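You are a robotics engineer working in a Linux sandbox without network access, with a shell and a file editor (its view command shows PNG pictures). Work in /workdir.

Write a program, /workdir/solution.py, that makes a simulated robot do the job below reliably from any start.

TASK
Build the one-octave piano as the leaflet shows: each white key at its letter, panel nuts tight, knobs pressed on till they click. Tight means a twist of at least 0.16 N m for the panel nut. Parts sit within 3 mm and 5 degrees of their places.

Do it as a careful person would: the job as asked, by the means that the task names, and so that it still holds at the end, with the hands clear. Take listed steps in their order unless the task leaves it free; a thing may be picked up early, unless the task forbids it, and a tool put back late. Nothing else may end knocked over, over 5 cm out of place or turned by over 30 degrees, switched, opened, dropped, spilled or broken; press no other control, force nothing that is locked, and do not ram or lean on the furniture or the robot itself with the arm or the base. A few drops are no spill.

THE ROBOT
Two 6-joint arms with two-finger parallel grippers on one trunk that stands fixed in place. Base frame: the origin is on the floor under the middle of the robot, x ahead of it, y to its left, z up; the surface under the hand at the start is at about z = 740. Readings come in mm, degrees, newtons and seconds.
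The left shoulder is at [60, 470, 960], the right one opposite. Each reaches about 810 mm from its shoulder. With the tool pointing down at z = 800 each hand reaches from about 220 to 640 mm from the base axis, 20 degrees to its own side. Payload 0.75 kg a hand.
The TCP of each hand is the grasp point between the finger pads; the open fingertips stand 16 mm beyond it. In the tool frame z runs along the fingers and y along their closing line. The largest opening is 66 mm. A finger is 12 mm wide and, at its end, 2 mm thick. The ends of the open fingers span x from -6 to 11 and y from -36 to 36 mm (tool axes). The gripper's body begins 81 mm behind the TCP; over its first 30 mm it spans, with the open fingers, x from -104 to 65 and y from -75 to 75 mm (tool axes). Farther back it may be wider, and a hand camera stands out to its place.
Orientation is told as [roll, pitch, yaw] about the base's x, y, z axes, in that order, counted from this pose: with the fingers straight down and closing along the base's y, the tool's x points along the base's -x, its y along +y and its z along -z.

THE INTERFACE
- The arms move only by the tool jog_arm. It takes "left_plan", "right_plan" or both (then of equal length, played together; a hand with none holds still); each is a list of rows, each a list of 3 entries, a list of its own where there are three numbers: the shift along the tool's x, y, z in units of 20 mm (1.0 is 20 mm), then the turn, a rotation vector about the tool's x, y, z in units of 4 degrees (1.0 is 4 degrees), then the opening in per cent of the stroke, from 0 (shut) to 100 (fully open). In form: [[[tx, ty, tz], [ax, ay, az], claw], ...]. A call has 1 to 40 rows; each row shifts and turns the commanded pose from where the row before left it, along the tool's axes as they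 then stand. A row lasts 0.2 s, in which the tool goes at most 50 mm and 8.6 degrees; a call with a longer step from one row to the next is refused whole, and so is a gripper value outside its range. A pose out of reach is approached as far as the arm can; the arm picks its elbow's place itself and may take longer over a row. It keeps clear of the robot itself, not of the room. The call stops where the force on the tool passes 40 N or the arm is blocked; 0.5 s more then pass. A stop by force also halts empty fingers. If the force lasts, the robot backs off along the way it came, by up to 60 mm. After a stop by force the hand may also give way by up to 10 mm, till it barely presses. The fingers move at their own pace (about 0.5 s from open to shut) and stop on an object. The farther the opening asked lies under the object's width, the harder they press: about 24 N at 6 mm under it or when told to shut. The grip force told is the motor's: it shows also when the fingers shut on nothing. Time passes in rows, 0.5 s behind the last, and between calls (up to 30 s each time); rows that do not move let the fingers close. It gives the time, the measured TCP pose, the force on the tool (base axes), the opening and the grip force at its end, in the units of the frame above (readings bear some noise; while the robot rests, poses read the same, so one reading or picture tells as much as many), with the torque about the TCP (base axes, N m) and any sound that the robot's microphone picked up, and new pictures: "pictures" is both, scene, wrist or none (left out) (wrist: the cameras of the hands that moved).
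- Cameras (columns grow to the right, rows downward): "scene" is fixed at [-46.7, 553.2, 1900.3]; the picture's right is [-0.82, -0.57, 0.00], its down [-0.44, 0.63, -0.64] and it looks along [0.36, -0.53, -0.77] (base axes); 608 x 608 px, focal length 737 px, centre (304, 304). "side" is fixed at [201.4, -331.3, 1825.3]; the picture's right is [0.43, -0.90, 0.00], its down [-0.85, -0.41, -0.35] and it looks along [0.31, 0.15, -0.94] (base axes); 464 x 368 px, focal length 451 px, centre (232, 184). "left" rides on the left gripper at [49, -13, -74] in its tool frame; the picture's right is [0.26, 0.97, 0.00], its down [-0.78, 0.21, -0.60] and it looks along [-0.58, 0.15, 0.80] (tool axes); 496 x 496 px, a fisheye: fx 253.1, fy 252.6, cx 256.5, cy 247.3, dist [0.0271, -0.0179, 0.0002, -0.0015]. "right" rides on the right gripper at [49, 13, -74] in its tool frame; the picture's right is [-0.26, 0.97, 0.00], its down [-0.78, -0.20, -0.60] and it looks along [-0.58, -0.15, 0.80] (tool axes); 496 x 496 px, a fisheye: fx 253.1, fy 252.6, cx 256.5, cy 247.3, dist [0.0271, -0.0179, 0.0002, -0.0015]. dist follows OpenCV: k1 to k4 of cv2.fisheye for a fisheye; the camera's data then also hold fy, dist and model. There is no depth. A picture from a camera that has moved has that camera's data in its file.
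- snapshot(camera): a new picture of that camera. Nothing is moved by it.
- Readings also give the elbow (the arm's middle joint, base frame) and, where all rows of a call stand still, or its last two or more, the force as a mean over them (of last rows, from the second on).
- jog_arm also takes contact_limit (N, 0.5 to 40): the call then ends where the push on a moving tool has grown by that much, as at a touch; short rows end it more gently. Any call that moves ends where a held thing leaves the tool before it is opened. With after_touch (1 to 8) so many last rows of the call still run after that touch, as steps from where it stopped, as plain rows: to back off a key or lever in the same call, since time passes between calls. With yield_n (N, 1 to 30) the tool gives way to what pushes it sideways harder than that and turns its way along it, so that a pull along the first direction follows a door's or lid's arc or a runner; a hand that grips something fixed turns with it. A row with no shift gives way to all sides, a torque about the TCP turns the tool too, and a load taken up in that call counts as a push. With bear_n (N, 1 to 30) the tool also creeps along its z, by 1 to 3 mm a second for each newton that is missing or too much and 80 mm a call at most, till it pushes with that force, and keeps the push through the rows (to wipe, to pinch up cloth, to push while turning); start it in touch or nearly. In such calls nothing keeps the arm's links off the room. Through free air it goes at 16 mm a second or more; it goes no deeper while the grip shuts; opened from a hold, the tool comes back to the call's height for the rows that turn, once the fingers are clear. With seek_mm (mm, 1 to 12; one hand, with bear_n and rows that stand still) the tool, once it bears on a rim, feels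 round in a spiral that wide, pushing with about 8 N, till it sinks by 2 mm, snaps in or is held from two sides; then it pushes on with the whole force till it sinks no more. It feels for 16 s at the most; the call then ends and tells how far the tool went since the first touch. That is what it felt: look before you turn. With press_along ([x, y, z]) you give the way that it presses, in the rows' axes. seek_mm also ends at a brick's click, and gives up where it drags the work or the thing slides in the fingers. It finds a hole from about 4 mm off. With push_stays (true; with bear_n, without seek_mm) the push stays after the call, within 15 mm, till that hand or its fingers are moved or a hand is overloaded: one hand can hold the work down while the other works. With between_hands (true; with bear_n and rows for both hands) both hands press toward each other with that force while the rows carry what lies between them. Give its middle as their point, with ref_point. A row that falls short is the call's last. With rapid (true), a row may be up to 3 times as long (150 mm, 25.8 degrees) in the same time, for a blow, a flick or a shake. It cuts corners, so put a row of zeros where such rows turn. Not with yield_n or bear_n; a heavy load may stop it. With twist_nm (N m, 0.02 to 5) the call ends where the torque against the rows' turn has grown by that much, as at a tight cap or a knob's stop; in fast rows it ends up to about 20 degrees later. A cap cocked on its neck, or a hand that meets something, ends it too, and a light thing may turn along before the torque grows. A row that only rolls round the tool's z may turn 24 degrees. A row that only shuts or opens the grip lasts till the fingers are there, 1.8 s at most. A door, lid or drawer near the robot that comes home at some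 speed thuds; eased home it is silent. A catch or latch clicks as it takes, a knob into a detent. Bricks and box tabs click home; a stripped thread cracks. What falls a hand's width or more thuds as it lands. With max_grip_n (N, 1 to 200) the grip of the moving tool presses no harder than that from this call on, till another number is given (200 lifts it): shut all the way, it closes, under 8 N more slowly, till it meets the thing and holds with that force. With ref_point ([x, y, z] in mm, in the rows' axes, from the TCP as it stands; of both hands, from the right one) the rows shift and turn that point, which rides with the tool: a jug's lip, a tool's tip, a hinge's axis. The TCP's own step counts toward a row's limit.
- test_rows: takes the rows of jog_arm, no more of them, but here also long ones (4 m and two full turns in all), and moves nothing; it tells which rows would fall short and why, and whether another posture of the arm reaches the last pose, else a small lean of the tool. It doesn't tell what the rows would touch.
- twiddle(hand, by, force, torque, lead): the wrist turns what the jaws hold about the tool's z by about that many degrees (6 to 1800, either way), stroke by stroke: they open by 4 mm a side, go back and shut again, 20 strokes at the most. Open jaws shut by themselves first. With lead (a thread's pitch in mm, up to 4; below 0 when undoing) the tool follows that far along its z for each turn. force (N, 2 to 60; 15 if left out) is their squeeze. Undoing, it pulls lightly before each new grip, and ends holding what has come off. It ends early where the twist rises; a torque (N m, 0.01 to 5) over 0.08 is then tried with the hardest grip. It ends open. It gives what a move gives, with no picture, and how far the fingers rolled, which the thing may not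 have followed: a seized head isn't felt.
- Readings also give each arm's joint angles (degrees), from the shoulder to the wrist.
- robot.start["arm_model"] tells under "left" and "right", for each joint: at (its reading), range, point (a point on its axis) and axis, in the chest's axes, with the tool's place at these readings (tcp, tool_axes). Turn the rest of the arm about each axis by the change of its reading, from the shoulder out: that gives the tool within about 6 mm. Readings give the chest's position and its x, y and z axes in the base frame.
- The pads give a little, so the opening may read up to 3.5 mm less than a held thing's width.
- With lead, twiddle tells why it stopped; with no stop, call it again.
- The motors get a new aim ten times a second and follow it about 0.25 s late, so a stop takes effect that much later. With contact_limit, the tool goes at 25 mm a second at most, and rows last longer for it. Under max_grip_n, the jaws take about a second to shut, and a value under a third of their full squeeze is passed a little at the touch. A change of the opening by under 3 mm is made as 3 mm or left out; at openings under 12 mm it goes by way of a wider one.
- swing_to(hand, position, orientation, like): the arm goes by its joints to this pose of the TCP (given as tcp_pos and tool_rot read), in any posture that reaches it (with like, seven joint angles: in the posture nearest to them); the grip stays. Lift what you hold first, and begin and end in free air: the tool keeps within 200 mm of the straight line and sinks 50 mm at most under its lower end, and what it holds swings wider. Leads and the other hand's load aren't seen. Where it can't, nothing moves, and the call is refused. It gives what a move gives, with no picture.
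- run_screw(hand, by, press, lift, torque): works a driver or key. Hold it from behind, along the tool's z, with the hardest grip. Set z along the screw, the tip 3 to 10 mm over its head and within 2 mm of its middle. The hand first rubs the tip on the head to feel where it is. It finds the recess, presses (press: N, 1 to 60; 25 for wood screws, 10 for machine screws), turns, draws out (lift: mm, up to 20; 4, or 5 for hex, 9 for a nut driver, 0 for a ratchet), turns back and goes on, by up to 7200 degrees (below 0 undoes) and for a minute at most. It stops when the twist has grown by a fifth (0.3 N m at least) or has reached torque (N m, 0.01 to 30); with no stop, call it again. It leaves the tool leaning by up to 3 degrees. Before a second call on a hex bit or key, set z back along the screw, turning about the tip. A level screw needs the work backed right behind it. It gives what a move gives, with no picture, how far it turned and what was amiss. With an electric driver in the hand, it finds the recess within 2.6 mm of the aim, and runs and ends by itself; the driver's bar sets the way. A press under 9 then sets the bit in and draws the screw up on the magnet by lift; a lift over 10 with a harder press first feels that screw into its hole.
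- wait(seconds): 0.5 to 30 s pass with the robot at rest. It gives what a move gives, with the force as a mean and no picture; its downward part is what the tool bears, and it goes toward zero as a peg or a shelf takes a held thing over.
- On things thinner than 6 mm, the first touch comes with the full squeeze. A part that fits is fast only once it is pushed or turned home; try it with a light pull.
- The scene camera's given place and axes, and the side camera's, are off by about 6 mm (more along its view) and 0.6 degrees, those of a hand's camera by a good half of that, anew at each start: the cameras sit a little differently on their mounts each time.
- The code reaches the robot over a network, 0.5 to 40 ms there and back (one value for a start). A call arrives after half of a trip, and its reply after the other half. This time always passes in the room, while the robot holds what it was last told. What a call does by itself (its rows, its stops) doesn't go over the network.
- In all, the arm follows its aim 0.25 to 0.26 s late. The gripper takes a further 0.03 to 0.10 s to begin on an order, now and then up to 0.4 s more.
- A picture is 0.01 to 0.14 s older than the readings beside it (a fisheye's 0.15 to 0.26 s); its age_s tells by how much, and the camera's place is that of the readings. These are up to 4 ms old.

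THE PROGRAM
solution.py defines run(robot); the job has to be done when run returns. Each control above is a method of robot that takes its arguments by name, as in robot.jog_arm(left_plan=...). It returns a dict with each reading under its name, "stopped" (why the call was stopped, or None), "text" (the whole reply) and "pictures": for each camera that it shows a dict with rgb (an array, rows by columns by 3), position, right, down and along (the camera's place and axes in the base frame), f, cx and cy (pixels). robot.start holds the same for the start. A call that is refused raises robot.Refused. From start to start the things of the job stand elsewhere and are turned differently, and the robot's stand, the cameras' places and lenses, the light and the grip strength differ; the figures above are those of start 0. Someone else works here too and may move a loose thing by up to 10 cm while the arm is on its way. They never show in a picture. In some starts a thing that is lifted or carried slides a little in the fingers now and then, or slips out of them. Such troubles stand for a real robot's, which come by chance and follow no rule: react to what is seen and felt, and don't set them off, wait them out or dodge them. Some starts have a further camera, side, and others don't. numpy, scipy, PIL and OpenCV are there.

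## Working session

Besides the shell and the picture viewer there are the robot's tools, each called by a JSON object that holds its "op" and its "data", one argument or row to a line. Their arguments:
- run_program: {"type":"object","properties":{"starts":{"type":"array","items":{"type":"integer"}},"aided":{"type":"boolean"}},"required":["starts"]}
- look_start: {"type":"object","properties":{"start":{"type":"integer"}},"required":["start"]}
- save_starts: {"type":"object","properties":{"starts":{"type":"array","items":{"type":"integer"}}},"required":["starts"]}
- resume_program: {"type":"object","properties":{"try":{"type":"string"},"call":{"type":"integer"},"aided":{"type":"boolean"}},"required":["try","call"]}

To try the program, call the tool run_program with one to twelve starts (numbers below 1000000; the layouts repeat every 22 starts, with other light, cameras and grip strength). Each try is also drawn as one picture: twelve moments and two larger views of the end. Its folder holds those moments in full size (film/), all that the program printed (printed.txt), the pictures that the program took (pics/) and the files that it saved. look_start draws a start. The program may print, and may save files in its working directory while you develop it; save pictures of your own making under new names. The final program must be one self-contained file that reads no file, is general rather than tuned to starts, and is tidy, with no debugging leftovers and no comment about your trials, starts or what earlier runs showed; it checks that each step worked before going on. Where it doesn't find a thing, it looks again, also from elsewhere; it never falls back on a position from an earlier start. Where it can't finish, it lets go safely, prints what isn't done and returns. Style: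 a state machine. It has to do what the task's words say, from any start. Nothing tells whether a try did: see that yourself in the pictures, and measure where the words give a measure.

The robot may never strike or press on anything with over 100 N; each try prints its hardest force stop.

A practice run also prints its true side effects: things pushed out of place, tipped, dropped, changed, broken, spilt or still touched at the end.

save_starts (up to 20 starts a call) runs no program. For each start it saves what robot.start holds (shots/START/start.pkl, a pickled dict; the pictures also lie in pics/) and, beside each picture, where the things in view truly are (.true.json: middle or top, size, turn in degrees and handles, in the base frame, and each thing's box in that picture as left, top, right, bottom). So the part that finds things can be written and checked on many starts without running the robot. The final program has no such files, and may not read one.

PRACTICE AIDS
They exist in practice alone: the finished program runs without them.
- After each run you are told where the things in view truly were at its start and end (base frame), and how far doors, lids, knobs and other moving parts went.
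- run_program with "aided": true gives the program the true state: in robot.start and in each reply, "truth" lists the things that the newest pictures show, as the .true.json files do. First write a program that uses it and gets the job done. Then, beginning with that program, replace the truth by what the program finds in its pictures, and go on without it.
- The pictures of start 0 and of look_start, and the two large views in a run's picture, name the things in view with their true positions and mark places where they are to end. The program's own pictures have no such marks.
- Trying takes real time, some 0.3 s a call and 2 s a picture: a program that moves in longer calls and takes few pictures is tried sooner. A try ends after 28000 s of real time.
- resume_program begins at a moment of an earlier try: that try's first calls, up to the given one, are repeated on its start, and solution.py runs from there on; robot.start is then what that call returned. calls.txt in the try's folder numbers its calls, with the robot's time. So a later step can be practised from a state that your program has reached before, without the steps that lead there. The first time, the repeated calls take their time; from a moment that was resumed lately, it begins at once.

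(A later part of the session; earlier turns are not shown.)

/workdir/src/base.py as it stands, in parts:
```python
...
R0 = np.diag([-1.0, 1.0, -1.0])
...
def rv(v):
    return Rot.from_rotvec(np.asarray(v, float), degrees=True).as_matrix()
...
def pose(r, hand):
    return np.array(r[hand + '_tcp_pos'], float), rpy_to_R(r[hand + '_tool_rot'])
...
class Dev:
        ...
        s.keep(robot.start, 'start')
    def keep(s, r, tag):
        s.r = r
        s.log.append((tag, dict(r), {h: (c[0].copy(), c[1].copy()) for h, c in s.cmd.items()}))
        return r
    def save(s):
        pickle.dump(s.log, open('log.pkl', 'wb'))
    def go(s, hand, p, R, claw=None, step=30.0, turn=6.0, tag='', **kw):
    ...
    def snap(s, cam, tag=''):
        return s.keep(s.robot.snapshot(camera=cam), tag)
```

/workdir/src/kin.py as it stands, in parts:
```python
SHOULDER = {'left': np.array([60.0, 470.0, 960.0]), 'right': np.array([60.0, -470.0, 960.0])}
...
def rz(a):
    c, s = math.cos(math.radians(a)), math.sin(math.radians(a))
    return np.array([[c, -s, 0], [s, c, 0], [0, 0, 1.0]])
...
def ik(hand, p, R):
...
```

{"op": "run_program", "data": {
  "starts": [0,1]
}}

```text
start 0: the program ran to its end; ended at 121 s after 143 calls; force stops 0; side effects: none; picture: runs/004_start0/film.png
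truly, at the start (base frame, mm): piano case middle [590.0, -127.0, 773.0], turned -92.0 degrees; contact board middle [455.0, -93.0, 745.0], turned -88.0 degrees; white piano key middle [570.0, -360.0, 752.0], turned -91.0 degrees; white piano key middle [406.0, 41.0, 752.0], turned -84.0 degrees; white piano key middle [626.0, 177.0, 752.0], turned -120.0 degrees; white piano key middle [608.0, -298.0, 752.0], turned -82.0 degrees; white piano key middle [425.0, -395.0, 752.0], turned -93.0 degrees; white piano key middle [630.0, 254.0, 752.0], turned -90.0 degrees; white piano key middle [405.0, -296.0, 752.0], turned 77.0 degrees; wide piano key middle [585.0, 40.0, 752.0], turned -98.0 degrees; black piano key middle [621.0, 91.0, 752.0], turned -88.0 degrees; black piano key middle [476.0, 97.0, 752.0], turned -98.0 degrees; black piano key middle [707.0, -425.0, 752.0], turned -55.0 degrees; black piano key middle [503.0, 217.0, 752.0], turned -72.0 degrees; black piano key middle [686.0, -522.0, 752.0], turned -10.0 degrees; top panel middle [366.0, -126.0, 758.0], turned -95.0 degrees
truly, at the end (base frame, mm): piano case middle [590.0, -127.0, 773.0], turned -92.0 degrees; contact board middle [455.0, -93.0, 745.0], turned -88.0 degrees; white piano key middle [570.0, -360.0, 752.0], turned -91.0 degrees; white piano key middle [406.0, 41.0, 752.0], turned -84.0 degrees; white piano key middle [626.0, 177.0, 752.0], turned -120.0 degrees; white piano key middle [608.0, -298.0, 752.0], turned -82.0 degrees; white piano key middle [425.0, -395.0, 752.0], turned -93.0 degrees; white piano key middle [630.0, 254.0, 752.0], turned -90.0 degrees; white piano key middle [405.0, -296.0, 752.0], turned 77.0 degrees; wide piano key middle [585.0, 40.0, 752.0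], turned -98.0 degrees; black piano key middle [621.0, 91.0, 752.0], turned -88.0 degrees; black piano key middle [476.0, 97.0, 752.0], turned -98.0 degrees; black piano key middle [707.0, -425.0, 752.0], turned -55.0 degrees; black piano key middle [503.0, 217.0, 752.0], turned -72.0 degrees; black piano key middle [686.0, -522.0, 752.0], turned -10.0 degrees; top panel middle [366.0, -126.0, 758.0], turned -95.0 degrees
] gap 66.0 q [19.6, 35.3, 0.0, 81.4, 1.2, 63.4, 18.5] None
rnd right cmd [ 518.  -300.1  836.2] err [-0.1  0.6 -5.1] [-0.2  0.8  0.2] F [4.1, 1.8, -0.5] gap 66.0 q [20.0, 35.3, 0.0, 82.3, 1.2, 62.1, 19.4] None
rnd right cmd [ 521.5 -301.9  839.3] err [-2.7 -0.8 -3.2] [ 0.3  0.6 -0.1] F [-3.7, -1.0, -0.5] gap 66.0 q [20.0, 35.3, 0.0, 81.3, 0.1, 63.9, 20.8] None
rnd right cmd [ 518.7 -300.6  839. ] err [ 0.  -0.3 -2.5] [-0.   0.7 -0.2] F [2.6, 0.9, 0.0] gap 66.0 q [20.2, 35.3, 0.0, 81.2, 0.2, 63.9, 19.7] None
rnd right cmd [ 519.  -300.4  838. ] err [ 0.1  0.2 -4.2] [ 0.2  0.6 -0.1] F [5.6, 2.1, -0.6] gap 66.0 q [20.4, 35.3, 0.0, 81.8, -0.2, 62.7, 20.1] None
rnd right cmd [ 516.6 -302.2  841.1] err [ 0.5  2.  -8.9] [0.1 0.6 0.6] F [5.7, 2.1, -2.6] gap 66.0 q [20.2, 35.3, 0.0, 82.2, 0.5, 62.7, 20.7] None
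rnd right cmd [ 521.3 -299.2  835.8] err [-1.2 -0.1 -0.4] [-0.   0.4 -0.3] F [-3.8, -0.7, 0.7] gap 66.0 q [20.2, 35.3, 0.0, 81.5, 0.5, 62.9, 21.0] None
rnd right cmd [ 520.3 -300.5  840.6] err [-0.2  0.4  0.9] [ 0.4  0.1 -0.1] F [-5.8, -2.7, 0.5] gap 66.0 q [20.3, 35.8, 0.0, 79.2, -0.1, 66.5, 20.9] None
rnd right cmd [ 515.4 -298.1  838.9] err [-0.3 -0.7 -8.5] [-0.3  1.3 -0.3] F [6.4, 3.2, -1.7] gap 66.0 q [20.5, 35.9, 0.0, 81.6, 0.4, 63.7, 20.5] None
rnd right cmd [ 520.7 -302.2  842. ] err [ -4.6   1.8 -11.9] [0.1 1.5 0.1] F [0.4, -0.1, -2.9] gap 66.0 q [20.3, 35.8, 0.0, 81.7, 0.1, 63.5, 20.1] None
rnd right cmd [ 521.3 -300.7  837.4] err [-1.3  1.1 -7. ] [-0.1  1.2  0.2] F [4.1, 2.1, -0.5] gap 66.0 q [20.2, 35.8, 0.0, 81.6, 0.3, 62.4, 20.6] None
rnd right cmd [ 520.1 -304.1  840.1] err [-3.1  1.4 -6.6] [-0.1  0.8  0.2] F [-4.0, -1.3, -1.0] gap 66.0 q [19.9, 35.8, 0.0, 81.0, 0.4, 64.6, 20.1] None
rnd right cmd [ 518.1 -299.   832.6] err [-1.   1.3 -6.4] [-0.4  0.9  0. ] F [5.3, 2.6, -1.4] gap 66.0 q [19.9, 35.8, 0.0, 82.5, 2.1, 61.5, 19.4] None
rnd right cmd [ 522.6 -300.1  834.7] err [-2.5  0.4  0.3] [ 0.5  0.2 -0.1] F [-6.4, -2.5, 1.4] gap 66.0 q [19.8, 35.8, 0.0, 80.7, 1.3, 64.1, 19.6] None
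rnd right cmd [ 519.2 -298.5  837.3] err [ 0.3  0.9 -2.2] [0.4 0.7 0.2] F [0.9, 0.6, -0.2] gap 66.0 q [20.2, 35.8, 0.0, 80.6, 1.0, 64.1, 20.0] None
rnd right cmd [ 515.8 -300.7  837.4] err [-1.8  1.2 -9.3] [-0.2  1.2 -0.2] F [6.7, 2.9, -2.3] gap 66.0 q [20.2, 35.8, 0.0, 82.2, 1.0, 63.1, 19.4] None
rnd right cmd [ 520.4 -299.2  837.7] err [-2.2  1.5  0.1] [0.  0.1 0.2] F [-5.2, -0.7, -0.2] gap 66.0 q [20.2, 35.8, 0.0, 80.1, 1.1, 65.3, 19.6] None
real 56.62983679771423

start 1: the program ran to its end; ended at 128 s after 143 calls; force stops 0; side effects: none; picture: runs/004_start1/film.png
truly, at the start (base frame, mm): piano case middle [523.0, -177.0, 773.0], turned -94.0 degrees; contact board middle [383.0, -210.0, 745.0], turned -90.0 degrees; white piano key middle [542.0, -436.0, 752.0], turned -77.0 degrees; white piano key middle [380.0, 1.0, 752.0], turned -91.0 degrees; white piano key middle [508.0, 126.0, 752.0], turned 155.0 degrees; white piano key middle [556.0, -348.0, 752.0], turned -87.0 degrees; white piano key middle [380.0, -415.0, 752.0], turned -87.0 degrees; white piano key middle [626.0, 218.0, 752.0], turned 113.0 degrees; white piano key middle [330.0, -353.0, 752.0], turned -90.0 degrees; wide piano key middle [562.0, -17.0, 752.0], turned -90.0 degrees; black piano key middle [633.0, 68.0, 752.0], turned -179.0 degrees; black piano key middle [343.0, -62.0, 752.0], turned -93.0 degrees; black piano key middle [531.0, -517.0, 752.0], turned 106.0 degrees; black piano key middle [384.0, 85.0, 752.0], turned -68.0 degrees; black piano key middle [453.0, -565.0, 752.0], turned -2.0 degrees; top panel middle [298.0, -206.0, 758.0], turned -86.0 degrees
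truly, at the end (base frame, mm): piano case middle [523.0, -177.0, 773.0], turned -94.0 degrees; contact board middle [383.0, -210.0, 745.0], turned -90.0 degrees; white piano key middle [542.0, -436.0, 752.0], turned -77.0 degrees; white piano key middle [380.0, 1.0, 752.0], turned -91.0 degrees; white piano key middle [508.0, 126.0, 752.0], turned 155.0 degrees; white piano key middle [556.0, -348.0, 752.0], turned -87.0 degrees; white piano key middle [380.0, -415.0, 752.0], turned -87.0 degrees; white piano key middle [626.0, 218.0, 752.0], turned 113.0 degrees; white piano key middle [330.0, -353.0, 752.0], turned -90.0 degrees; wide piano key middle [562.0, -17.0, 752.0], turned -90.0 degrees; black piano key middle [633.0, 68.0, 752.0], turned -179.0 degrees; black piano key middle [343.0, -62.0, 752.0], turned -93.0 degrees; black piano key middle [531.0, -517.0, 752.0], turned 106.0 degrees; black piano key middle [384.0, 85.0, 752.0], turned -68.0 degrees; black piano key middle [453.0, -565.0, 752.0], turned -2.0 degrees; top panel middle [298.0, -206.0, 758.0], turned -86.0 degrees
.9 q [19.6, 35.7, 0.0, 80.8, 1.2, 63.9, 18.6] None
rnd right cmd [ 518.  -300.1  836.2] err [ 0.5 -1.7 -7.1] [-0.3  1.1  0. ] F [6.1, 2.2, -1.0] gap 65.9 q [19.7, 35.7, 0.0, 82.2, 1.3, 62.3, 19.2] None
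rnd right cmd [ 521.5 -301.9  839.3] err [-2.  -0.7 -3.8] [0.  0.8 0.1] F [-2.9, -1.5, -0.5] gap 65.9 q [20.1, 35.7, 0.0, 80.8, -0.1, 64.3, 20.8] None
rnd right cmd [ 518.7 -300.6  839. ] err [ 1.3 -0.8 -3.8] [-0.2  0.7 -0.4] F [4.1, 1.6, -0.7] gap 65.9 q [20.1, 35.7, 0.0, 80.8, 0.0, 64.1, 19.9] None
rnd right cmd [ 519.  -300.4  838. ] err [ 0.5 -0.6 -5.5] [-0.1  0.9 -0.2] F [5.1, 1.6, 0.0] gap 65.9 q [20.4, 35.7, 0.0, 81.4, -0.5, 63.1, 20.4] None
rnd right cmd [ 516.6 -302.2  841.1] err [ 0.4  2.5 -9.4] [-0.5  0.9  0.6] F [6.9, 2.5, -2.6] gap 65.9 q [20.4, 35.6, 0.0, 81.7, 0.1, 63.3, 21.2] None
rnd right cmd [ 521.3 -299.2  835.8] err [-3.7  0.4 -3.8] [-0.3  1.  -0. ] F [-4.1, -0.8, -0.1] gap 65.9 q [20.4, 35.6, 0.0, 81.5, 0.5, 63.2, 20.9] None
rnd right cmd [ 520.3 -300.5  840.6] err [-0.6  0.  -0.2] [ 0.2  0.3 -0.1] F [-6.1, -2.1, 0.2] gap 65.9 q [20.3, 36.1, 0.0, 79.1, -0.2, 66.7, 20.9] None
rnd right cmd [ 515.4 -298.1  838.9] err [ 0.3 -1.1 -9.3] [-0.5  1.2 -0.2] F [6.8, 1.9, -0.9] gap 65.9 q [20.5, 35.9, 0.0, 81.6, 0.1, 63.5, 20.6] None
rnd right cmd [ 520.7 -302.2  842. ] err [-4.   1.3 -9.8] [-0.5  1.4  0.2] F [-1.3, -1.0, -2.5] gap 65.9 q [20.5, 35.8, 0.0, 81.3, -0.5, 64.0, 20.4] None
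rnd right cmd [ 521.3 -300.7  837.4] err [-0.1  1.9 -5.5] [-0.3  0.7  0.4] F [5.4, 2.0, -0.1] gap 65.9 q [20.4, 35.8, 0.0, 81.4, -0.1, 62.4, 20.6] None
rnd right cmd [ 520.1 -304.1  840.1] err [-1.9  0.6 -4.4] [-0.3  0.7 -0.1] F [-4.2, -0.6, 0.1] gap 65.9 q [19.9, 35.8, 0.0, 80.6, 0.3, 65.0, 20.4] None
rnd right cmd [ 518.1 -299.   832.6] err [ 0.1  0.9 -4.4] [-0.4  0.9  0. ] F [4.6, 1.9, -0.7] gap 65.9 q [19.9, 35.7, 0.0, 82.3, 2.1, 61.8, 19.4] None
rnd right cmd [ 522.6 -300.1  834.7] err [-0.5 -0.4  0.1] [ 0.2  0.3 -0.2] F [-5.1, -2.0, 0.1] gap 65.9 q [19.8, 36.2, 0.0, 80.0, 1.0, 64.5, 19.8] None
rnd right cmd [ 519.2 -298.5  837.3] err [ 1.5  0.6 -3.9] [-0.1  0.7 -0. ] F [3.7, 2.1, 0.6] gap 65.9 q [20.3, 36.2, 0.0, 80.2, 0.6, 64.3, 20.4] None
rnd right cmd [ 515.8 -300.7  837.4] err [-0.5  1.2 -9.9] [-0.6  1.3  0.1] F [7.1, 3.6, -1.0] gap 65.9 q [20.3, 36.2, 0.0, 81.5, 0.7, 63.6, 19.4] None
rnd right cmd [ 520.4 -299.2  837.7] err [-1.9  1.6 -0.9] [-0.1  0.4  0.5] F [-5.6, -2.2, 0.5] gap 65.9 q [20.2, 36.1, 0.0, 79.7, 1.1, 65.8, 19.4] None
real 60.71925067901611
```

```bash
cd /workdir; ls -la --time-style=full-iso runs/*/
```

```text
runs/003_start0/:
total 16496
drwxr-xr-x 4 agent agent     4096 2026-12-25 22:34:37.791299651 +0000 .
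drwxr-xr-x 5 agent agent     4096 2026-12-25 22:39:21.443310018 +0000 ..
-rw-r--r-- 1 agent agent      643 1970-01-01 00:00:00.000000000 +0000 calls.txt
drwxr-xr-x 2 agent agent     4096 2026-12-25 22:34:37.787299651 +0000 film
-rw-r--r-- 1 agent agent   913359 1970-01-01 00:00:00.000000000 +0000 film.png
-rw-r--r-- 1 agent agent 15938300 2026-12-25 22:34:33.175299482 +0000 log.pkl
drwxr-xr-x 2 agent agent     4096 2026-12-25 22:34:33.152550992 +0000 pics
-rw-r--r-- 1 agent agent     8798 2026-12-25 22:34:32.464935573 +0000 printed.txt
-rw-r--r-- 1 agent agent     3457 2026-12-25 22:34:07.243930136 +0000 solution.py

runs/004_start0/:
total 4284
drwxr-xr-x 4 agent agent    4096 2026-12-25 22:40:25.299312352 +0000 .
drwxr-xr-x 5 agent agent    4096 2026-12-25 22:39:21.443310018 +0000 ..
-rw-r--r-- 1 agent agent    2608 1970-01-01 00:00:00.000000000 +0000 calls.txt
drwxr-xr-x 2 agent agent    4096 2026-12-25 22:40:25.291312352 +0000 film
-rw-r--r-- 1 agent agent  921133 1970-01-01 00:00:00.000000000 +0000 film.png
-rw-r--r-- 1 agent agent 3408850 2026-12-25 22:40:17.775530941 +0000 log.pkl
drwxr-xr-x 2 agent agent    4096 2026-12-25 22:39:20.761869419 +0000 pics
-rw-r--r-- 1 agent agent   20890 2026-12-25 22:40:17.772879351 +0000 printed.txt
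-rw-r--r-- 1 agent agent    4291 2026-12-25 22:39:20.444307638 +0000 solution.py

runs/004_start1/:
total 4272
drwxr-xr-x 4 agent agent    4096 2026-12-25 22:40:29.107312491 +0000 .
drwxr-xr-x 5 agent agent    4096 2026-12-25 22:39:21.443310018 +0000 ..
-rw-r--r-- 1 agent agent    2618 1970-01-01 00:00:00.000000000 +0000 calls.txt
drwxr-xr-x 2 agent agent    4096 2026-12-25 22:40:29.095312491 +0000 film
-rw-r--r-- 1 agent agent  907522 1970-01-01 00:00:00.000000000 +0000 film.png
-rw-r--r-- 1 agent agent 3409108 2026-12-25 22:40:22.767312260 +0000 log.pkl
drwxr-xr-x 2 agent agent    4096 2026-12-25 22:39:21.767034619 +0000 pics
-rw-r--r-- 1 agent agent   20933 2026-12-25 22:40:22.763312260 +0000 printed.txt
-rw-r--r-- 1 agent agent    4291 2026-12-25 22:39:21.447396878 +0000 solution.py
```

```bash
cd /workdir; cat > tools/fric.py <<'EOF'
exec(open('/workdir/src/base.py').read()); exec(open('/workdir/src/kin.py').read())
import sys
np.set_printoptions(suppress=True,linewidth=200,precision=2,floatmode='fixed')
L=pickle.load(open(sys.argv[1],'rb'))
prev=None
for tag,r,c in L[2:]:
    qc=ik('right',*c['right']); qm=ik('right',*pose(r,'right')); qr=np.array(r['right_joint angles'])[[0,1,3,4,5,6]]
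    if prev is not None: print(f'{tag:4s}','dc',qc-prev[0],'dm',qm-prev[1],'err',qm-qc,'rd',qr-qm)
    prev=qc,qm
EOF
python3 tools/fric.py runs/004_start0/log.pkl | head -75
```

```text
go   dc [ 0.00  4.87  4.26  0.00 -9.13  0.00] dm [ 0.00  4.88  3.13  0.03 -8.85 -0.01] err [-0.11 -0.49 -0.49  0.02  0.42 -0.22] rd [-0.05  0.05 -0.08  0.08  0.09 -0.04]
j0   dc [ 0.50 -0.00  0.00 -0.00  0.00  0.00] dm [ 0.53  0.26 -0.08 -0.01 -0.04  0.23] err [-0.08 -0.23 -0.57  0.01  0.38  0.01] rd [ 0.02 -0.01  0.10  0.09 -0.06 -0.08]
j0   dc [ 0.50  0.00  0.00  0.00 -0.00  0.00] dm [ 0.52  0.05  0.06 -0.00 -0.11  0.02] err [-0.06 -0.18 -0.51  0.01  0.26  0.03] rd [-0.00 -0.06  0.04  0.09  0.05 -0.09]
j0   dc [ 1.00  0.00 -0.00 -0.00  0.00  0.00] dm [ 1.10  0.00  0.02 -0.00 -0.02  0.00] err [ 0.04 -0.18 -0.49  0.01  0.25  0.03] rd [-0.01  0.03  0.02  0.09  0.07 -0.10]
j0   dc [-0.50 -0.00  0.00  0.00  0.00  0.00] dm [-0.22 -0.06  0.13 -0.00 -0.07  0.08] err [ 0.32 -0.24 -0.36  0.01  0.17  0.11] rd [ 0.02  0.10 -0.12  0.09  0.14 -0.07]
j0   dc [-0.50  0.00  0.00  0.00 -0.00  0.00] dm [-0.65  0.05 -0.04 -0.00  0.13 -0.04] err [ 0.17 -0.19 -0.40  0.01  0.31  0.07] rd [-0.03  0.05  0.02  0.09  0.01 -0.03]
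j0   dc [-0.50  0.00  0.00 -0.00  0.00  0.00] dm [-0.43  0.04  0.03 -0.00  0.07  0.07] err [ 0.24 -0.15 -0.36  0.00  0.37  0.14] rd [-0.00  0.01 -0.01 -0.00  0.04 -0.10]
j0   dc [-0.50 -0.00 -0.00  0.00  0.00  0.00] dm [-0.41  0.01  0.02 -0.08  0.03  0.03] err [ 0.33 -0.14 -0.34 -0.08  0.41  0.17] rd [ 0.01 -0.00 -0.03  0.08  0.11 -0.13]
j1   dc [-0.00  0.50  0.00 -0.00 -0.00 -0.00] dm [-0.08  0.36 -0.05 -0.01 -0.02 -0.07] err [ 0.25 -0.28 -0.39 -0.09  0.38  0.09] rd [-0.02  0.04  0.02  0.09 -0.07 -0.06]
j1   dc [ 0.00  0.50  0.00  0.00 -0.00  0.00] dm [-0.10  0.27  0.04  0.08 -0.24 -0.04] err [ 0.15 -0.51 -0.35 -0.01  0.14  0.06] rd [-0.02  0.07 -0.02  0.01  0.07 -0.02]
j1   dc [ 0.00  1.00 -0.00 -0.00 -0.00  0.00] dm [ 0.00  1.00  0.09 -0.03 -0.09  0.01] err [ 0.16 -0.51 -0.27 -0.04  0.05  0.07] rd [-0.02 -0.03 -0.01  0.04  0.06 -0.04]
j1   dc [-0.00 -0.50  0.00  0.00 -0.00 -0.00] dm [-0.07  0.03 -0.02 -0.02  0.42 -0.07] err [ 0.09  0.02 -0.29 -0.06  0.47  0.01] rd [-0.05  0.04  0.01  0.06  0.05 -0.07]
j1   dc [ 0.00 -0.50 -0.00  0.00  0.00  0.00] dm [-0.03 -0.06  0.09  0.08 -0.23 -0.17] err [ 0.06  0.45 -0.20  0.03  0.23 -0.16] rd [-0.02  0.00 -0.07  0.07  0.08 -0.10]
j1   dc [-0.00 -0.50  0.00 -0.00  0.00 -0.00] dm [-0.02  0.00 -0.03 -0.16  0.02  0.06] err [ 0.04  0.96 -0.23 -0.14  0.25 -0.10] rd [-0.01  0.00 -0.05  0.04 -0.04 -0.06]
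j1   dc [ 0.00 -0.50 -0.00  0.00 -0.00  0.00] dm [ 0.02 -0.21  0.02 -0.07 -0.17  0.06] err [ 0.06  1.24 -0.20 -0.20  0.09 -0.04] rd [-0.03  0.11 -0.07  0.00  0.03 -0.12]
j2   dc [ 0.00 -0.00  0.50 -0.00  0.00  0.00] dm [-0.05 -0.07  0.18  0.16 -0.10 -0.03] err [ 0.02  1.17 -0.53 -0.04 -0.01 -0.07] rd [ 0.02 -0.01 -0.05  0.04  0.03 -0.09]
j2   dc [-0.00  0.00  0.50 -0.00 -0.00 -0.00] dm [-0.00 -0.07  0.42 -0.02  0.07 -0.00] err [ 0.01  1.10 -0.61 -0.06  0.06 -0.07] rd [ 0.02  0.06 -0.07  0.06  0.06 -0.09]
j2   dc [ 0.00 -0.00  1.00  0.00  0.00  0.00] dm [ 0.05  0.07  0.95 -0.04  0.11  0.05] err [ 0.06  1.18 -0.65 -0.10  0.17 -0.02] rd [-0.03 -0.02  0.08  0.10 -0.05 -0.15]
j2   dc [ 0.00  0.00 -0.50 -0.00 -0.00  0.00] dm [-0.05  0.00  0.05  0.15  0.10 -0.13] err [ 0.01  1.18 -0.11  0.06  0.26 -0.15] rd [ 0.02 -0.02  0.03 -0.06 -0.05 -0.01]
j2   dc [-0.00 -0.00 -0.50 -0.00  0.00 -0.00] dm [-0.00 -0.12 -0.31  0.01  0.01 -0.10] err [ 0.01  1.06  0.08  0.07  0.27 -0.25] rd [ 0.03  0.10 -0.16 -0.07  0.05 -0.01]
j2   dc [ 0.00 -0.00 -0.50  0.00  0.00  0.00] dm [ 0.02  0.01 -0.50 -0.06 -0.00  0.06] err [ 0.02  1.07  0.08  0.01  0.27 -0.20] rd [ 0.01 -0.01 -0.15 -0.01  0.15 -0.07]
j2   dc [-0.00  0.00 -0.50  0.00 -0.00 -0.00] dm [ 0.02  0.01 -0.19 -0.07 -0.18  0.06] err [ 0.05  1.08  0.39 -0.06  0.09 -0.13] rd [-0.01 -0.02 -0.06  0.06  0.03 -0.13]
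j3   dc [0.00 0.00 0.00 0.50 0.00 0.00] dm [-0.03 -0.01 -0.02  0.09 -0.03  0.22] err [ 0.01  1.07  0.36 -0.47  0.05  0.09] rd [ 0.02 -0.01 -0.04 -0.03  0.06 -0.05]
j3   dc [ 0.00  0.00  0.00  0.50  0.00 -0.00] dm [ 0.02 -0.07 -0.00  0.50 -0.06  0.08] err [ 0.04  1.00  0.36 -0.47 -0.00  0.16] rd [-0.00  0.06 -0.04  0.07  0.02 -0.13]
j3   dc [0.00 0.00 0.00 1.00 0.00 0.00] dm [-0.03 -0.03 -0.16  1.22  0.28 -0.13] err [ 0.00  0.97  0.20 -0.24  0.27  0.03] rd [ 0.03  0.09 -0.08  0.04  0.04  0.00]
j3   dc [ 0.00  0.00  0.00 -0.50  0.00  0.00] dm [-0.00  0.05 -0.15 -0.23 -0.12  0.21] err [0.00 1.02 0.05 0.02 0.15 0.25] rd [ 0.03 -0.07  0.07 -0.02 -0.03 -0.01]
j3   dc [ 0.00  0.00  0.00 -0.50  0.00  0.00] dm [ 0.06 -0.07  0.10 -0.41  0.03 -0.04] err [0.06 0.95 0.16 0.11 0.18 0.21] rd [-0.02  0.01 -0.03  0.09  0.03 -0.17]
j3   dc [ 0.00  0.00  0.00 -0.50  0.00  0.00] dm [-0.04 -0.03 -0.07 -0.41  0.02 -0.24] err [ 0.02  0.93  0.09  0.19  0.20 -0.03] rd [ 0.02  0.03 -0.06  0.01  0.11 -0.13]
j3   dc [ 0.00  0.00  0.00 -0.50  0.00  0.00] dm [ 0.00 -0.05  0.04 -0.40 -0.35  0.10] err [ 0.02  0.88  0.13  0.30 -0.15  0.07] rd [ 0.02  0.08 -0.10  0.00  0.16 -0.13]
j4   dc [ 0.00  0.00  0.00 -0.00  0.50 -0.00] dm [ 0.04  0.04 -0.09 -0.26  0.54  0.06] err [ 0.06  0.92  0.03  0.04 -0.11  0.13] rd [-0.02  0.04 -0.01  0.06  0.02 -0.10]
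j4   dc [0.00 0.00 0.00 0.00 0.50 0.00] dm [-0.04 -0.03  0.01 -0.18  0.43  0.04] err [ 0.02  0.89  0.05 -0.14 -0.17  0.17] rd [ 0.02  0.06 -0.02  0.04  0.09 -0.03]
j4   dc [ 0.00  0.00  0.00 -0.00  1.00  0.00] dm [ 0.01  0.00 -0.09 -0.11  1.00  0.05] err [ 0.03  0.90 -0.04 -0.25 -0.17  0.22] rd [ 0.01  0.06 -0.03  0.15 -0.01 -0.08]
j4   dc [ 0.00  0.00  0.00  0.00 -0.50  0.00] dm [-0.03 -0.01 -0.03  0.16  0.04 -0.11] err [-0.01  0.89 -0.07 -0.09  0.37  0.11] rd [ 0.04 -0.03 -0.00 -0.01 -0.05  0.03]
j4   dc [ 0.00  0.00  0.00 -0.00 -0.50  0.00] dm [ 0.03 -0.02  0.05  0.01 -0.31  0.04] err [ 0.03  0.87 -0.03 -0.08  0.56  0.14] rd [ 0.01 -0.01 -0.05 -0.02  0.06 -0.01]
j4   dc [ 0.00  0.00  0.00 -0.00 -0.50 -0.00] dm [ 0.00 -0.05 -0.01 -0.07 -0.30  0.04] err [ 0.03  0.82 -0.04 -0.15  0.77  0.19] rd [ 0.00  0.04 -0.03  0.05  0.05 -0.05]
j4   dc [ 0.00  0.00  0.00  0.00 -0.50  0.00] dm [-0.02  0.05 -0.14  0.02 -0.47 -0.01] err [ 0.02  0.87 -0.18 -0.13  0.80  0.17] rd [ 0.02 -0.01  0.01  0.03  0.02 -0.14]
j5   dc [0.00 0.00 0.00 0.00 0.00 0.50] dm [ 0.02 -0.01  0.02  0.02 -0.72  0.11] err [ 0.03  0.86 -0.16 -0.10  0.07 -0.22] rd [ 0.00 -0.01 -0.01  0.00 -0.06 -0.05]
j5   dc [0.00 0.00 0.00 0.00 0.00 0.50] dm [ 0.01 -0.02  0.03  0.08  0.06  0.17] err [ 0.05  0.85 -0.13 -0.02  0.13 -0.55] rd [-0.01  0.01 -0.05  0.12  0.09 -0.12]
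j5   dc [0.00 0.00 0.00 0.00 0.00 1.00] dm [-0.02 -0.08  0.09 -0.14 -0.14  1.55] err [ 0.03  0.76 -0.04 -0.16 -0.01  0.01] rd [ 0.01  0.10 -0.13 -0.04  0.13  0.03]
j5   dc [ 0.00  0.00  0.00  0.00  0.00 -0.50] dm [ 0.01  0.06 -0.11  0.08  0.26 -0.42] err [ 0.04  0.82 -0.15 -0.08  0.25  0.08] rd [-0.01  0.03 -0.02  0.08 -0.03 -0.15]
j5   dc [ 0.00  0.00  0.00  0.00  0.00 -0.50] dm [-0.02  0.00 -0.03 -0.16  0.03 -0.04] err [ 0.03  0.83 -0.18 -0.25  0.27  0.55] rd [ 0.01 -0.07  0.01  0.05  0.04 -0.11]
j5   dc [ 0.00  0.00  0.00  0.00  0.00 -0.50] dm [ 0.00  0.00 -0.01  0.07 -0.21 -0.93] err [ 0.03  0.83 -0.19 -0.18  0.06  0.12] rd [ 0.01 -0.07  0.02 -0.02 -0.05 -0.08]
j5   dc [ 0.00  0.00  0.00  0.00  0.00 -0.50] dm [ 0.00 -0.02  0.02  0.16  0.01 -0.57] err [ 0.03  0.81 -0.17 -0.02  0.07  0.04] rd [ 0.00 -0.05  0.00  0.02  0.04 -0.11]
rnd  dc [ 0.23  0.97 -1.93 -0.26  2.06  0.04] dm [ 0.03 -0.13 -1.24 -0.09  1.71 -0.03] err [-0.16 -0.28  0.52  0.14 -0.27 -0.02] rd [-0.03  0.07 -0.16  0.02  0.13 -0.08]
rnd  dc [-0.01 -1.14  2.00  0.44 -2.08 -0.29] dm [ 0.14  0.08  0.59  0.01 -0.95 -0.06] err [-0.01  0.94 -0.89 -0.30  0.85  0.21] rd [ 0.03 -0.01 -0.05  0.11  0.09 -0.12]
rnd  dc [-0.22 -0.17  0.86  0.19 -0.83  0.27] dm [ 0.02 -0.05  1.19  0.09 -1.21  0.18] err [ 0.22  1.06 -0.57 -0.40  0.48  0.11] rd [ 0.01  0.04 -0.04  0.02  0.09 -0.10]
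rnd  dc [-0.08  0.43 -1.09  0.17  1.72 -1.06] dm [-0.01  0.04 -0.09  0.27  1.19 -0.55] err [ 0.29  0.67  0.43 -0.29 -0.05  0.62] rd [ 0.02  0.00  0.05  0.05 -0.00 -0.14]
rnd  dc [ 0.31 -1.48  2.76 -0.67 -1.76  1.18] dm [ 0.01 -0.95  1.64 -0.29 -1.12  0.66] err [-0.00  1.20 -0.68  0.09  0.59  0.10] rd [ 0.01 -0.04  0.01  0.04  0.02 -0.10]
rnd  dc [-1.64  1.55 -2.61  1.71  0.15 -2.80] dm [-1.50 -0.07 -1.62  1.30 -0.15 -2.43] err [ 0.13 -0.42  0.30 -0.33  0.29  0.47] rd [ 0.01  0.03 -0.07  0.05  0.07 -0.07]
rnd  dc [ 1.33 -1.34  2.02 -2.21 -0.75  3.37] dm [ 1.24  0.01  1.03 -1.74 -0.63  2.50] err [ 0.04  0.93 -0.68  0.13  0.42 -0.40] rd [-0.02  0.02 -0.10 -0.01  0.09 -0.07]
rnd  dc [-0.18  0.85 -1.34  0.70  1.14 -0.66] dm [ 0.03  0.04 -0.43  0.15  0.82  0.05] err [ 0.25  0.12  0.23 -0.41  0.10  0.30] rd [-0.05 -0.02  0.03  0.04  0.08 -0.12]
rnd  dc [ 0.38  1.23 -2.47 -0.15  2.03  0.45] dm [ 0.01  0.82 -2.46  0.32  2.08  0.05] err [-0.12 -0.29  0.23  0.05  0.14 -0.09] rd [-0.06 -0.04  0.09  0.02  0.00 -0.07]
rnd  dc [-0.36 -1.56  2.39 -0.63 -2.23 -0.18] dm [-0.18  0.04  1.56 -0.40 -1.97  0.02] err [ 0.06  1.31 -0.59  0.28  0.40  0.11] rd [ 0.02  0.02  0.03  0.02 -0.03 -0.09]
rnd  dc [ 0.51  1.43 -1.31  0.17  1.14  0.53] dm [ 0.36 -0.04 -0.15 -0.17  0.75  0.33] err [-0.09 -0.16  0.57 -0.06  0.00 -0.09] rd [-0.03  0.06 -0.03  0.09  0.02 -0.02]
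rnd  dc [-0.42  0.35 -0.18  1.35 -0.29 -1.20] dm [-0.19  0.05 -0.34  1.29  0.03 -0.82] err [ 0.14 -0.46  0.42 -0.12  0.33  0.29] rd [ 0.06  0.00  0.01 -0.00 -0.01  0.00]
rnd  dc [ 0.45 -1.57  1.56 -0.49 -1.10  1.51] dm [ 0.12 -0.11  0.72 -0.30 -1.05  0.86] err [-0.19  1.01 -0.43  0.08  0.39 -0.36] rd [-0.06  0.01 -0.01 -0.00  0.14 -0.16]
rnd  dc [-0.08 -0.48  0.52 -1.13 -0.34  0.28] dm [ 0.02 -0.35  0.50 -1.14 -0.45  0.49] err [-0.09  1.13 -0.44  0.07  0.28 -0.15] rd [ 0.02 -0.03 -0.01  0.04  0.08  0.04]
rnd  dc [-0.34  1.82 -2.32  1.05  1.65 -2.02] dm [-0.15  0.16 -1.32  0.89  1.39 -1.60] err [ 0.10 -0.52  0.56 -0.09  0.02  0.27] rd [-0.03  0.01  0.01 -0.05 -0.00 -0.06]
rnd  dc [-0.18 -0.05 -0.27  0.19  0.75  1.63] dm [-0.24  0.16 -0.45  0.32  0.72  1.01] err [ 0.04 -0.32  0.37  0.04 -0.00 -0.36] rd [ 0.01 -0.05 -0.03  0.03  0.07 -0.16]
rnd  dc [ 0.42 -0.74  2.21 -0.59 -2.62 -1.47] dm [ 0.22 -0.05  1.32 -0.72 -1.92 -0.93] err [-0.16  0.38 -0.52 -0.08  0.70  0.18] rd [-0.01  0.10 -0.05  0.05  0.09 -0.03]
rnd  dc [ 0.21 -0.60 -0.66 -0.11  1.13  1.92] dm [0.13 0.01 0.14 0.08 0.35 1.39] err [-0.24  0.99  0.28  0.10 -0.08 -0.35] rd [-0.04 -0.01 -0.09 -0.03  0.04 -0.02]
rnd  dc [-0.77  1.23 -0.94  0.25  0.17 -2.55] dm [-0.40 -0.00 -0.53  0.00  0.10 -1.90] err [ 0.14 -0.24  0.69 -0.15 -0.16  0.31] rd [-0.04 -0.01 -0.06  0.07  0.04 -0.12]
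rnd  dc [ 0.57 -0.92  1.67 -0.28 -1.33  0.84] dm [ 0.29  0.02  0.12 -0.15 -0.43  0.37] err [-0.14  0.70 -0.85 -0.02  0.75 -0.16] rd [-0.03 -0.03  0.02  0.12  0.06 -0.09]
rnd  dc [-1.55  1.57 -1.64  2.03  1.87 -1.38] dm [-1.22  0.56 -0.35  1.56  0.99 -0.89] err [ 0.19 -0.31  0.44 -0.49 -0.13  0.32] rd [-0.01  0.01 -0.03  0.06 -0.02 -0.10]
rnd  dc [ 2.10 -1.32  1.28 -2.22 -0.94  2.12] dm [ 2.16  0.06  0.28 -1.68 -0.47  1.78] err [ 0.25  1.08 -0.57  0.06  0.33 -0.01] rd [ 0.03  0.05 -0.01  0.03  0.05 -0.08]
rnd  dc [-0.23  0.12 -0.64 -0.18  0.71  0.89] dm [-0.28  0.01 -0.00 -0.24  0.63  0.63] err [ 0.20  0.97  0.08 -0.01  0.25 -0.27] rd [ 0.01 -0.05  0.09 -0.03  0.02 -0.11]
rnd  dc [-1.04 -0.63  1.73  1.51 -2.07 -2.43] dm [-1.08 -0.21  0.87  0.99 -1.78 -1.57] err [ 0.16  1.39 -0.79 -0.54  0.55  0.60] rd [-0.01 -0.05  0.02 -0.01 -0.01 -0.05]
rnd  dc [ 0.22  0.55 -1.57 -0.44  1.67  1.23] dm [-0.01 -0.11 -0.28 -0.01  0.96  0.60] err [-0.07  0.72  0.50 -0.11 -0.16 -0.04] rd [ 0.00  0.06 -0.10  0.10  0.13 -0.14]
wait dc [0.00 0.00 0.00 0.00 0.00 0.00] dm [ 0.01 -0.02 -0.16 -0.08  0.11 -0.05] err [-0.07  0.70  0.34 -0.19 -0.06 -0.09] rd [-0.00 -0.01 -0.04  0.08  0.03 -0.09]
wait dc [0.00 0.00 0.00 0.00 0.00 0.00] dm [ 0.02 -0.04 -0.20  0.00  0.10  0.02] err [-0.05  0.66  0.14 -0.18  0.04 -0.07] rd [-0.02  0.02 -0.03  0.08  0.03 -0.11]
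go   dc [-22.59  -0.48 -11.80  -0.40  12.34 -23.20] dm [-22.54  -1.61 -11.30   0.15  12.21 -22.84] err [-0.00 -0.47  0.64  0.37 -0.09  0.29] rd [ 0.02  0.03 -0.03 -0.07  0.02  0.03]
go   dc [ 0.00  4.47  4.45  0.00 -8.93  0.00] dm [ 0.04  4.06  3.83 -0.07 -8.39 -0.09] err [ 0.03 -0.89  0.02  0.30  0.45  0.21] rd [-0.02 -0.02  0.04  0.00  0.00  0.01]
j0   dc [ 0.50 -0.00  0.00 -0.00  0.00  0.00] dm [ 0.44  0.39  0.12  0.01 -0.19 -0.36] err [-0.02 -0.50  0.14  0.31  0.25 -0.16] rd [-0.06  0.09  0.02 -0.01  0.10 -0.02]
j0   dc [ 0.50  0.00 -0.00  0.00  0.00  0.00] dm [ 0.54  0.04 -0.00 -0.00 -0.04  0.24] err [ 0.01 -0.46  0.14  0.31  0.22  0.08] rd [ 0.00  0.05 -0.08 -0.01  0.13 -0.16]
j0   dc [ 1.00 -0.00  0.00 -0.00 -0.00 -0.00] dm [ 0.94  0.12 -0.03  0.18  0.06 -0.13] err [-0.04 -0.34  0.11  0.49  0.28 -0.06] rd [-0.04  0.03 -0.05  0.01  0.07 -0.13]
```

```bash
cd /workdir; cat > src/e3.py <<'EOF'
def lean(hand, p, ang, yaw=0.0):
    sh = SHOULDER[hand][:2]
    d = np.array(p[:2]) - sh; d = d / np.linalg.norm(d)
    return rv(np.array([d[1], -d[0], 0]) * ang) @ rv([0, 0, yaw]) @ R0
def reach(hand, p, yaw, lo=0):
    for a in range(lo, 50, 2):
        R = lean(hand, p, a, yaw); q = ik(hand, p, R)
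        if q is not None and q[2] > 38: return R
def run(robot):
    D = Dev(robot)
    T = robot.start['truth']
    get = lambda n: [t for t in T if t['name'] == n]
    c = get('piano case')[0]; cx, cy, _ = c['centre']
    try:
        D.go('left', [300, 350, 1000], R0, tag='park')
        def look(p, yaw, lo=0, claw=None, hand='right'):
            p = np.array(p, float); R = reach(hand, p, yaw, lo)
            if R is None: return
            q0 = ik(hand, *D.cmd[hand]); q1 = ik(hand, p, R)
            if abs(q0[5] - q1[5]) > 150:
                D.go(hand, D.cmd[hand][0], reach(hand, D.cmd[hand][0], 20))
            D.go(hand, p, R, claw, tag='look'); D.snap(hand)
        for p, yaw, lo in [([cx - 30, cy, 900], 0, 0), ([cx + 20, cy - 40, 860], 0, 0), ([cx + 50, cy - 80, 845], 0, 0), ([cx + 40, cy + 30, 850], 0, 0),
                           ([cx - 60, cy - 50, 815], 0, 0), ([cx - 50, cy + 40, 820], 0, 0), ([cx - 110, cy, 800], 0, 15),
                           ([cx - 40, cy - 90, 830], 45, 0), ([cx, cy - 60, 850], 90, 0), ([cx + 30, cy - 140, 820], 90, 0), ([cx - 30, cy - 170, 800], 90, 20),
                           ([cx - 40, cy - 40, 850], 140, 0), ([cx - 20, cy - 40, 850], 175, 0), ([cx - 90, cy - 40, 820], 175, 0), ([cx - 60, cy, 850], 90, 0), ([cx - 60, cy, 850], 0, 0), ([cx - 60, cy + 30, 850], -45, 0), ([cx - 60, cy, 830], -90, 0)]:
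            look(p, yaw, lo)
        b = get('contact board')[0]['centre']; pn = get('top panel')[0]['centre']
        for p, yaw, lo in [([b[0], b[1], 820], -90, 0), ([b[0] + 20, b[1], 800], 0, 0), ([b[0], b[1] - 70, 795], 90, 0), ([b[0] - 30, b[1], 810], 170, 0),
                           ([pn[0], pn[1], 850], 170, 0), ([pn[0] + 80, pn[1], 815], 170, -20), ([pn[0], pn[1] - 100, 810], 90, 0), ([pn[0], pn[1] - 160, 805], 90, 25), ([pn[0] + 20, pn[1], 850], 0, 0), ([pn[0] + 20, pn[1] - 60, 810], 0, 0), ([pn[0] - 20, pn[1], 810], 0, 25)]:
            look(p, yaw, lo)
        for t in get('white piano key') + get('black piano key'):
            x, y, _ = t['centre']
            if y > -200 or x > 640: continue
            for yaw in (0, 80):
                look([x, y - 10, 810], yaw)
        look([330, -500, 800], 0); look([420, -520, 800], 0); look([420, -520, 800], 60)
        for claw in (100, 75, 50, 30, 18, 0):
            look([330, -500, 900], 0, claw=claw)
        a = math.radians(c['yaw']); ex = np.array([math.cos(a), math.sin(a), 0]); ey = np.array([-math.sin(a), math.cos(a), 0])
        g = np.array([cx, cy, 0]) + ex * 108 - ey * 35
        R = rz(c['yaw'] + 90) @ R0
        D.go('right', g + [0, 0, 860], R, 70); D.go('right', g + [0, 0, 810], R, 70); D.snap('right')
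        D.go('right', g + [0, 0, 775], R, 70, step=10); D.snap('right')
        D.go('right', g + [0, 0, 775], R, 0); D.go('right', g + [0, 0, 775], R, 0); D.snap('right')
        for k in range(1, 7):
            r = D.go('right', g + [-10.5 * k, 0, 775], R, 0, step=4, tag='pull'); print([t for t in r['truth'] if t['name'] == 'piano case'])
        D.snap('right')
        for k in range(1, 4):
            r = D.go('right', g + [-63, 0, 775 + 12 * k], R, 0, step=4, tag='lift'); D.snap('scene'); print([t for t in D.r['truth'] if t['name'] == 'piano case'])
        D.go('right', g + [-63, 0, 775], R, 0, step=4)
        D.go('right', g + [-63, 0, 775], R, 70); D.go('right', g + [-63, 0, 900], R, 70)
    finally:
        D.save()
EOF
sed -i "s/    def keep(s, r, tag):/    def keep(s, r, tag):\n        r = dict(r)/" src/base.py
cat src/base.py src/kin.py src/e3.py > solution.py
```

```text
(no output)
```

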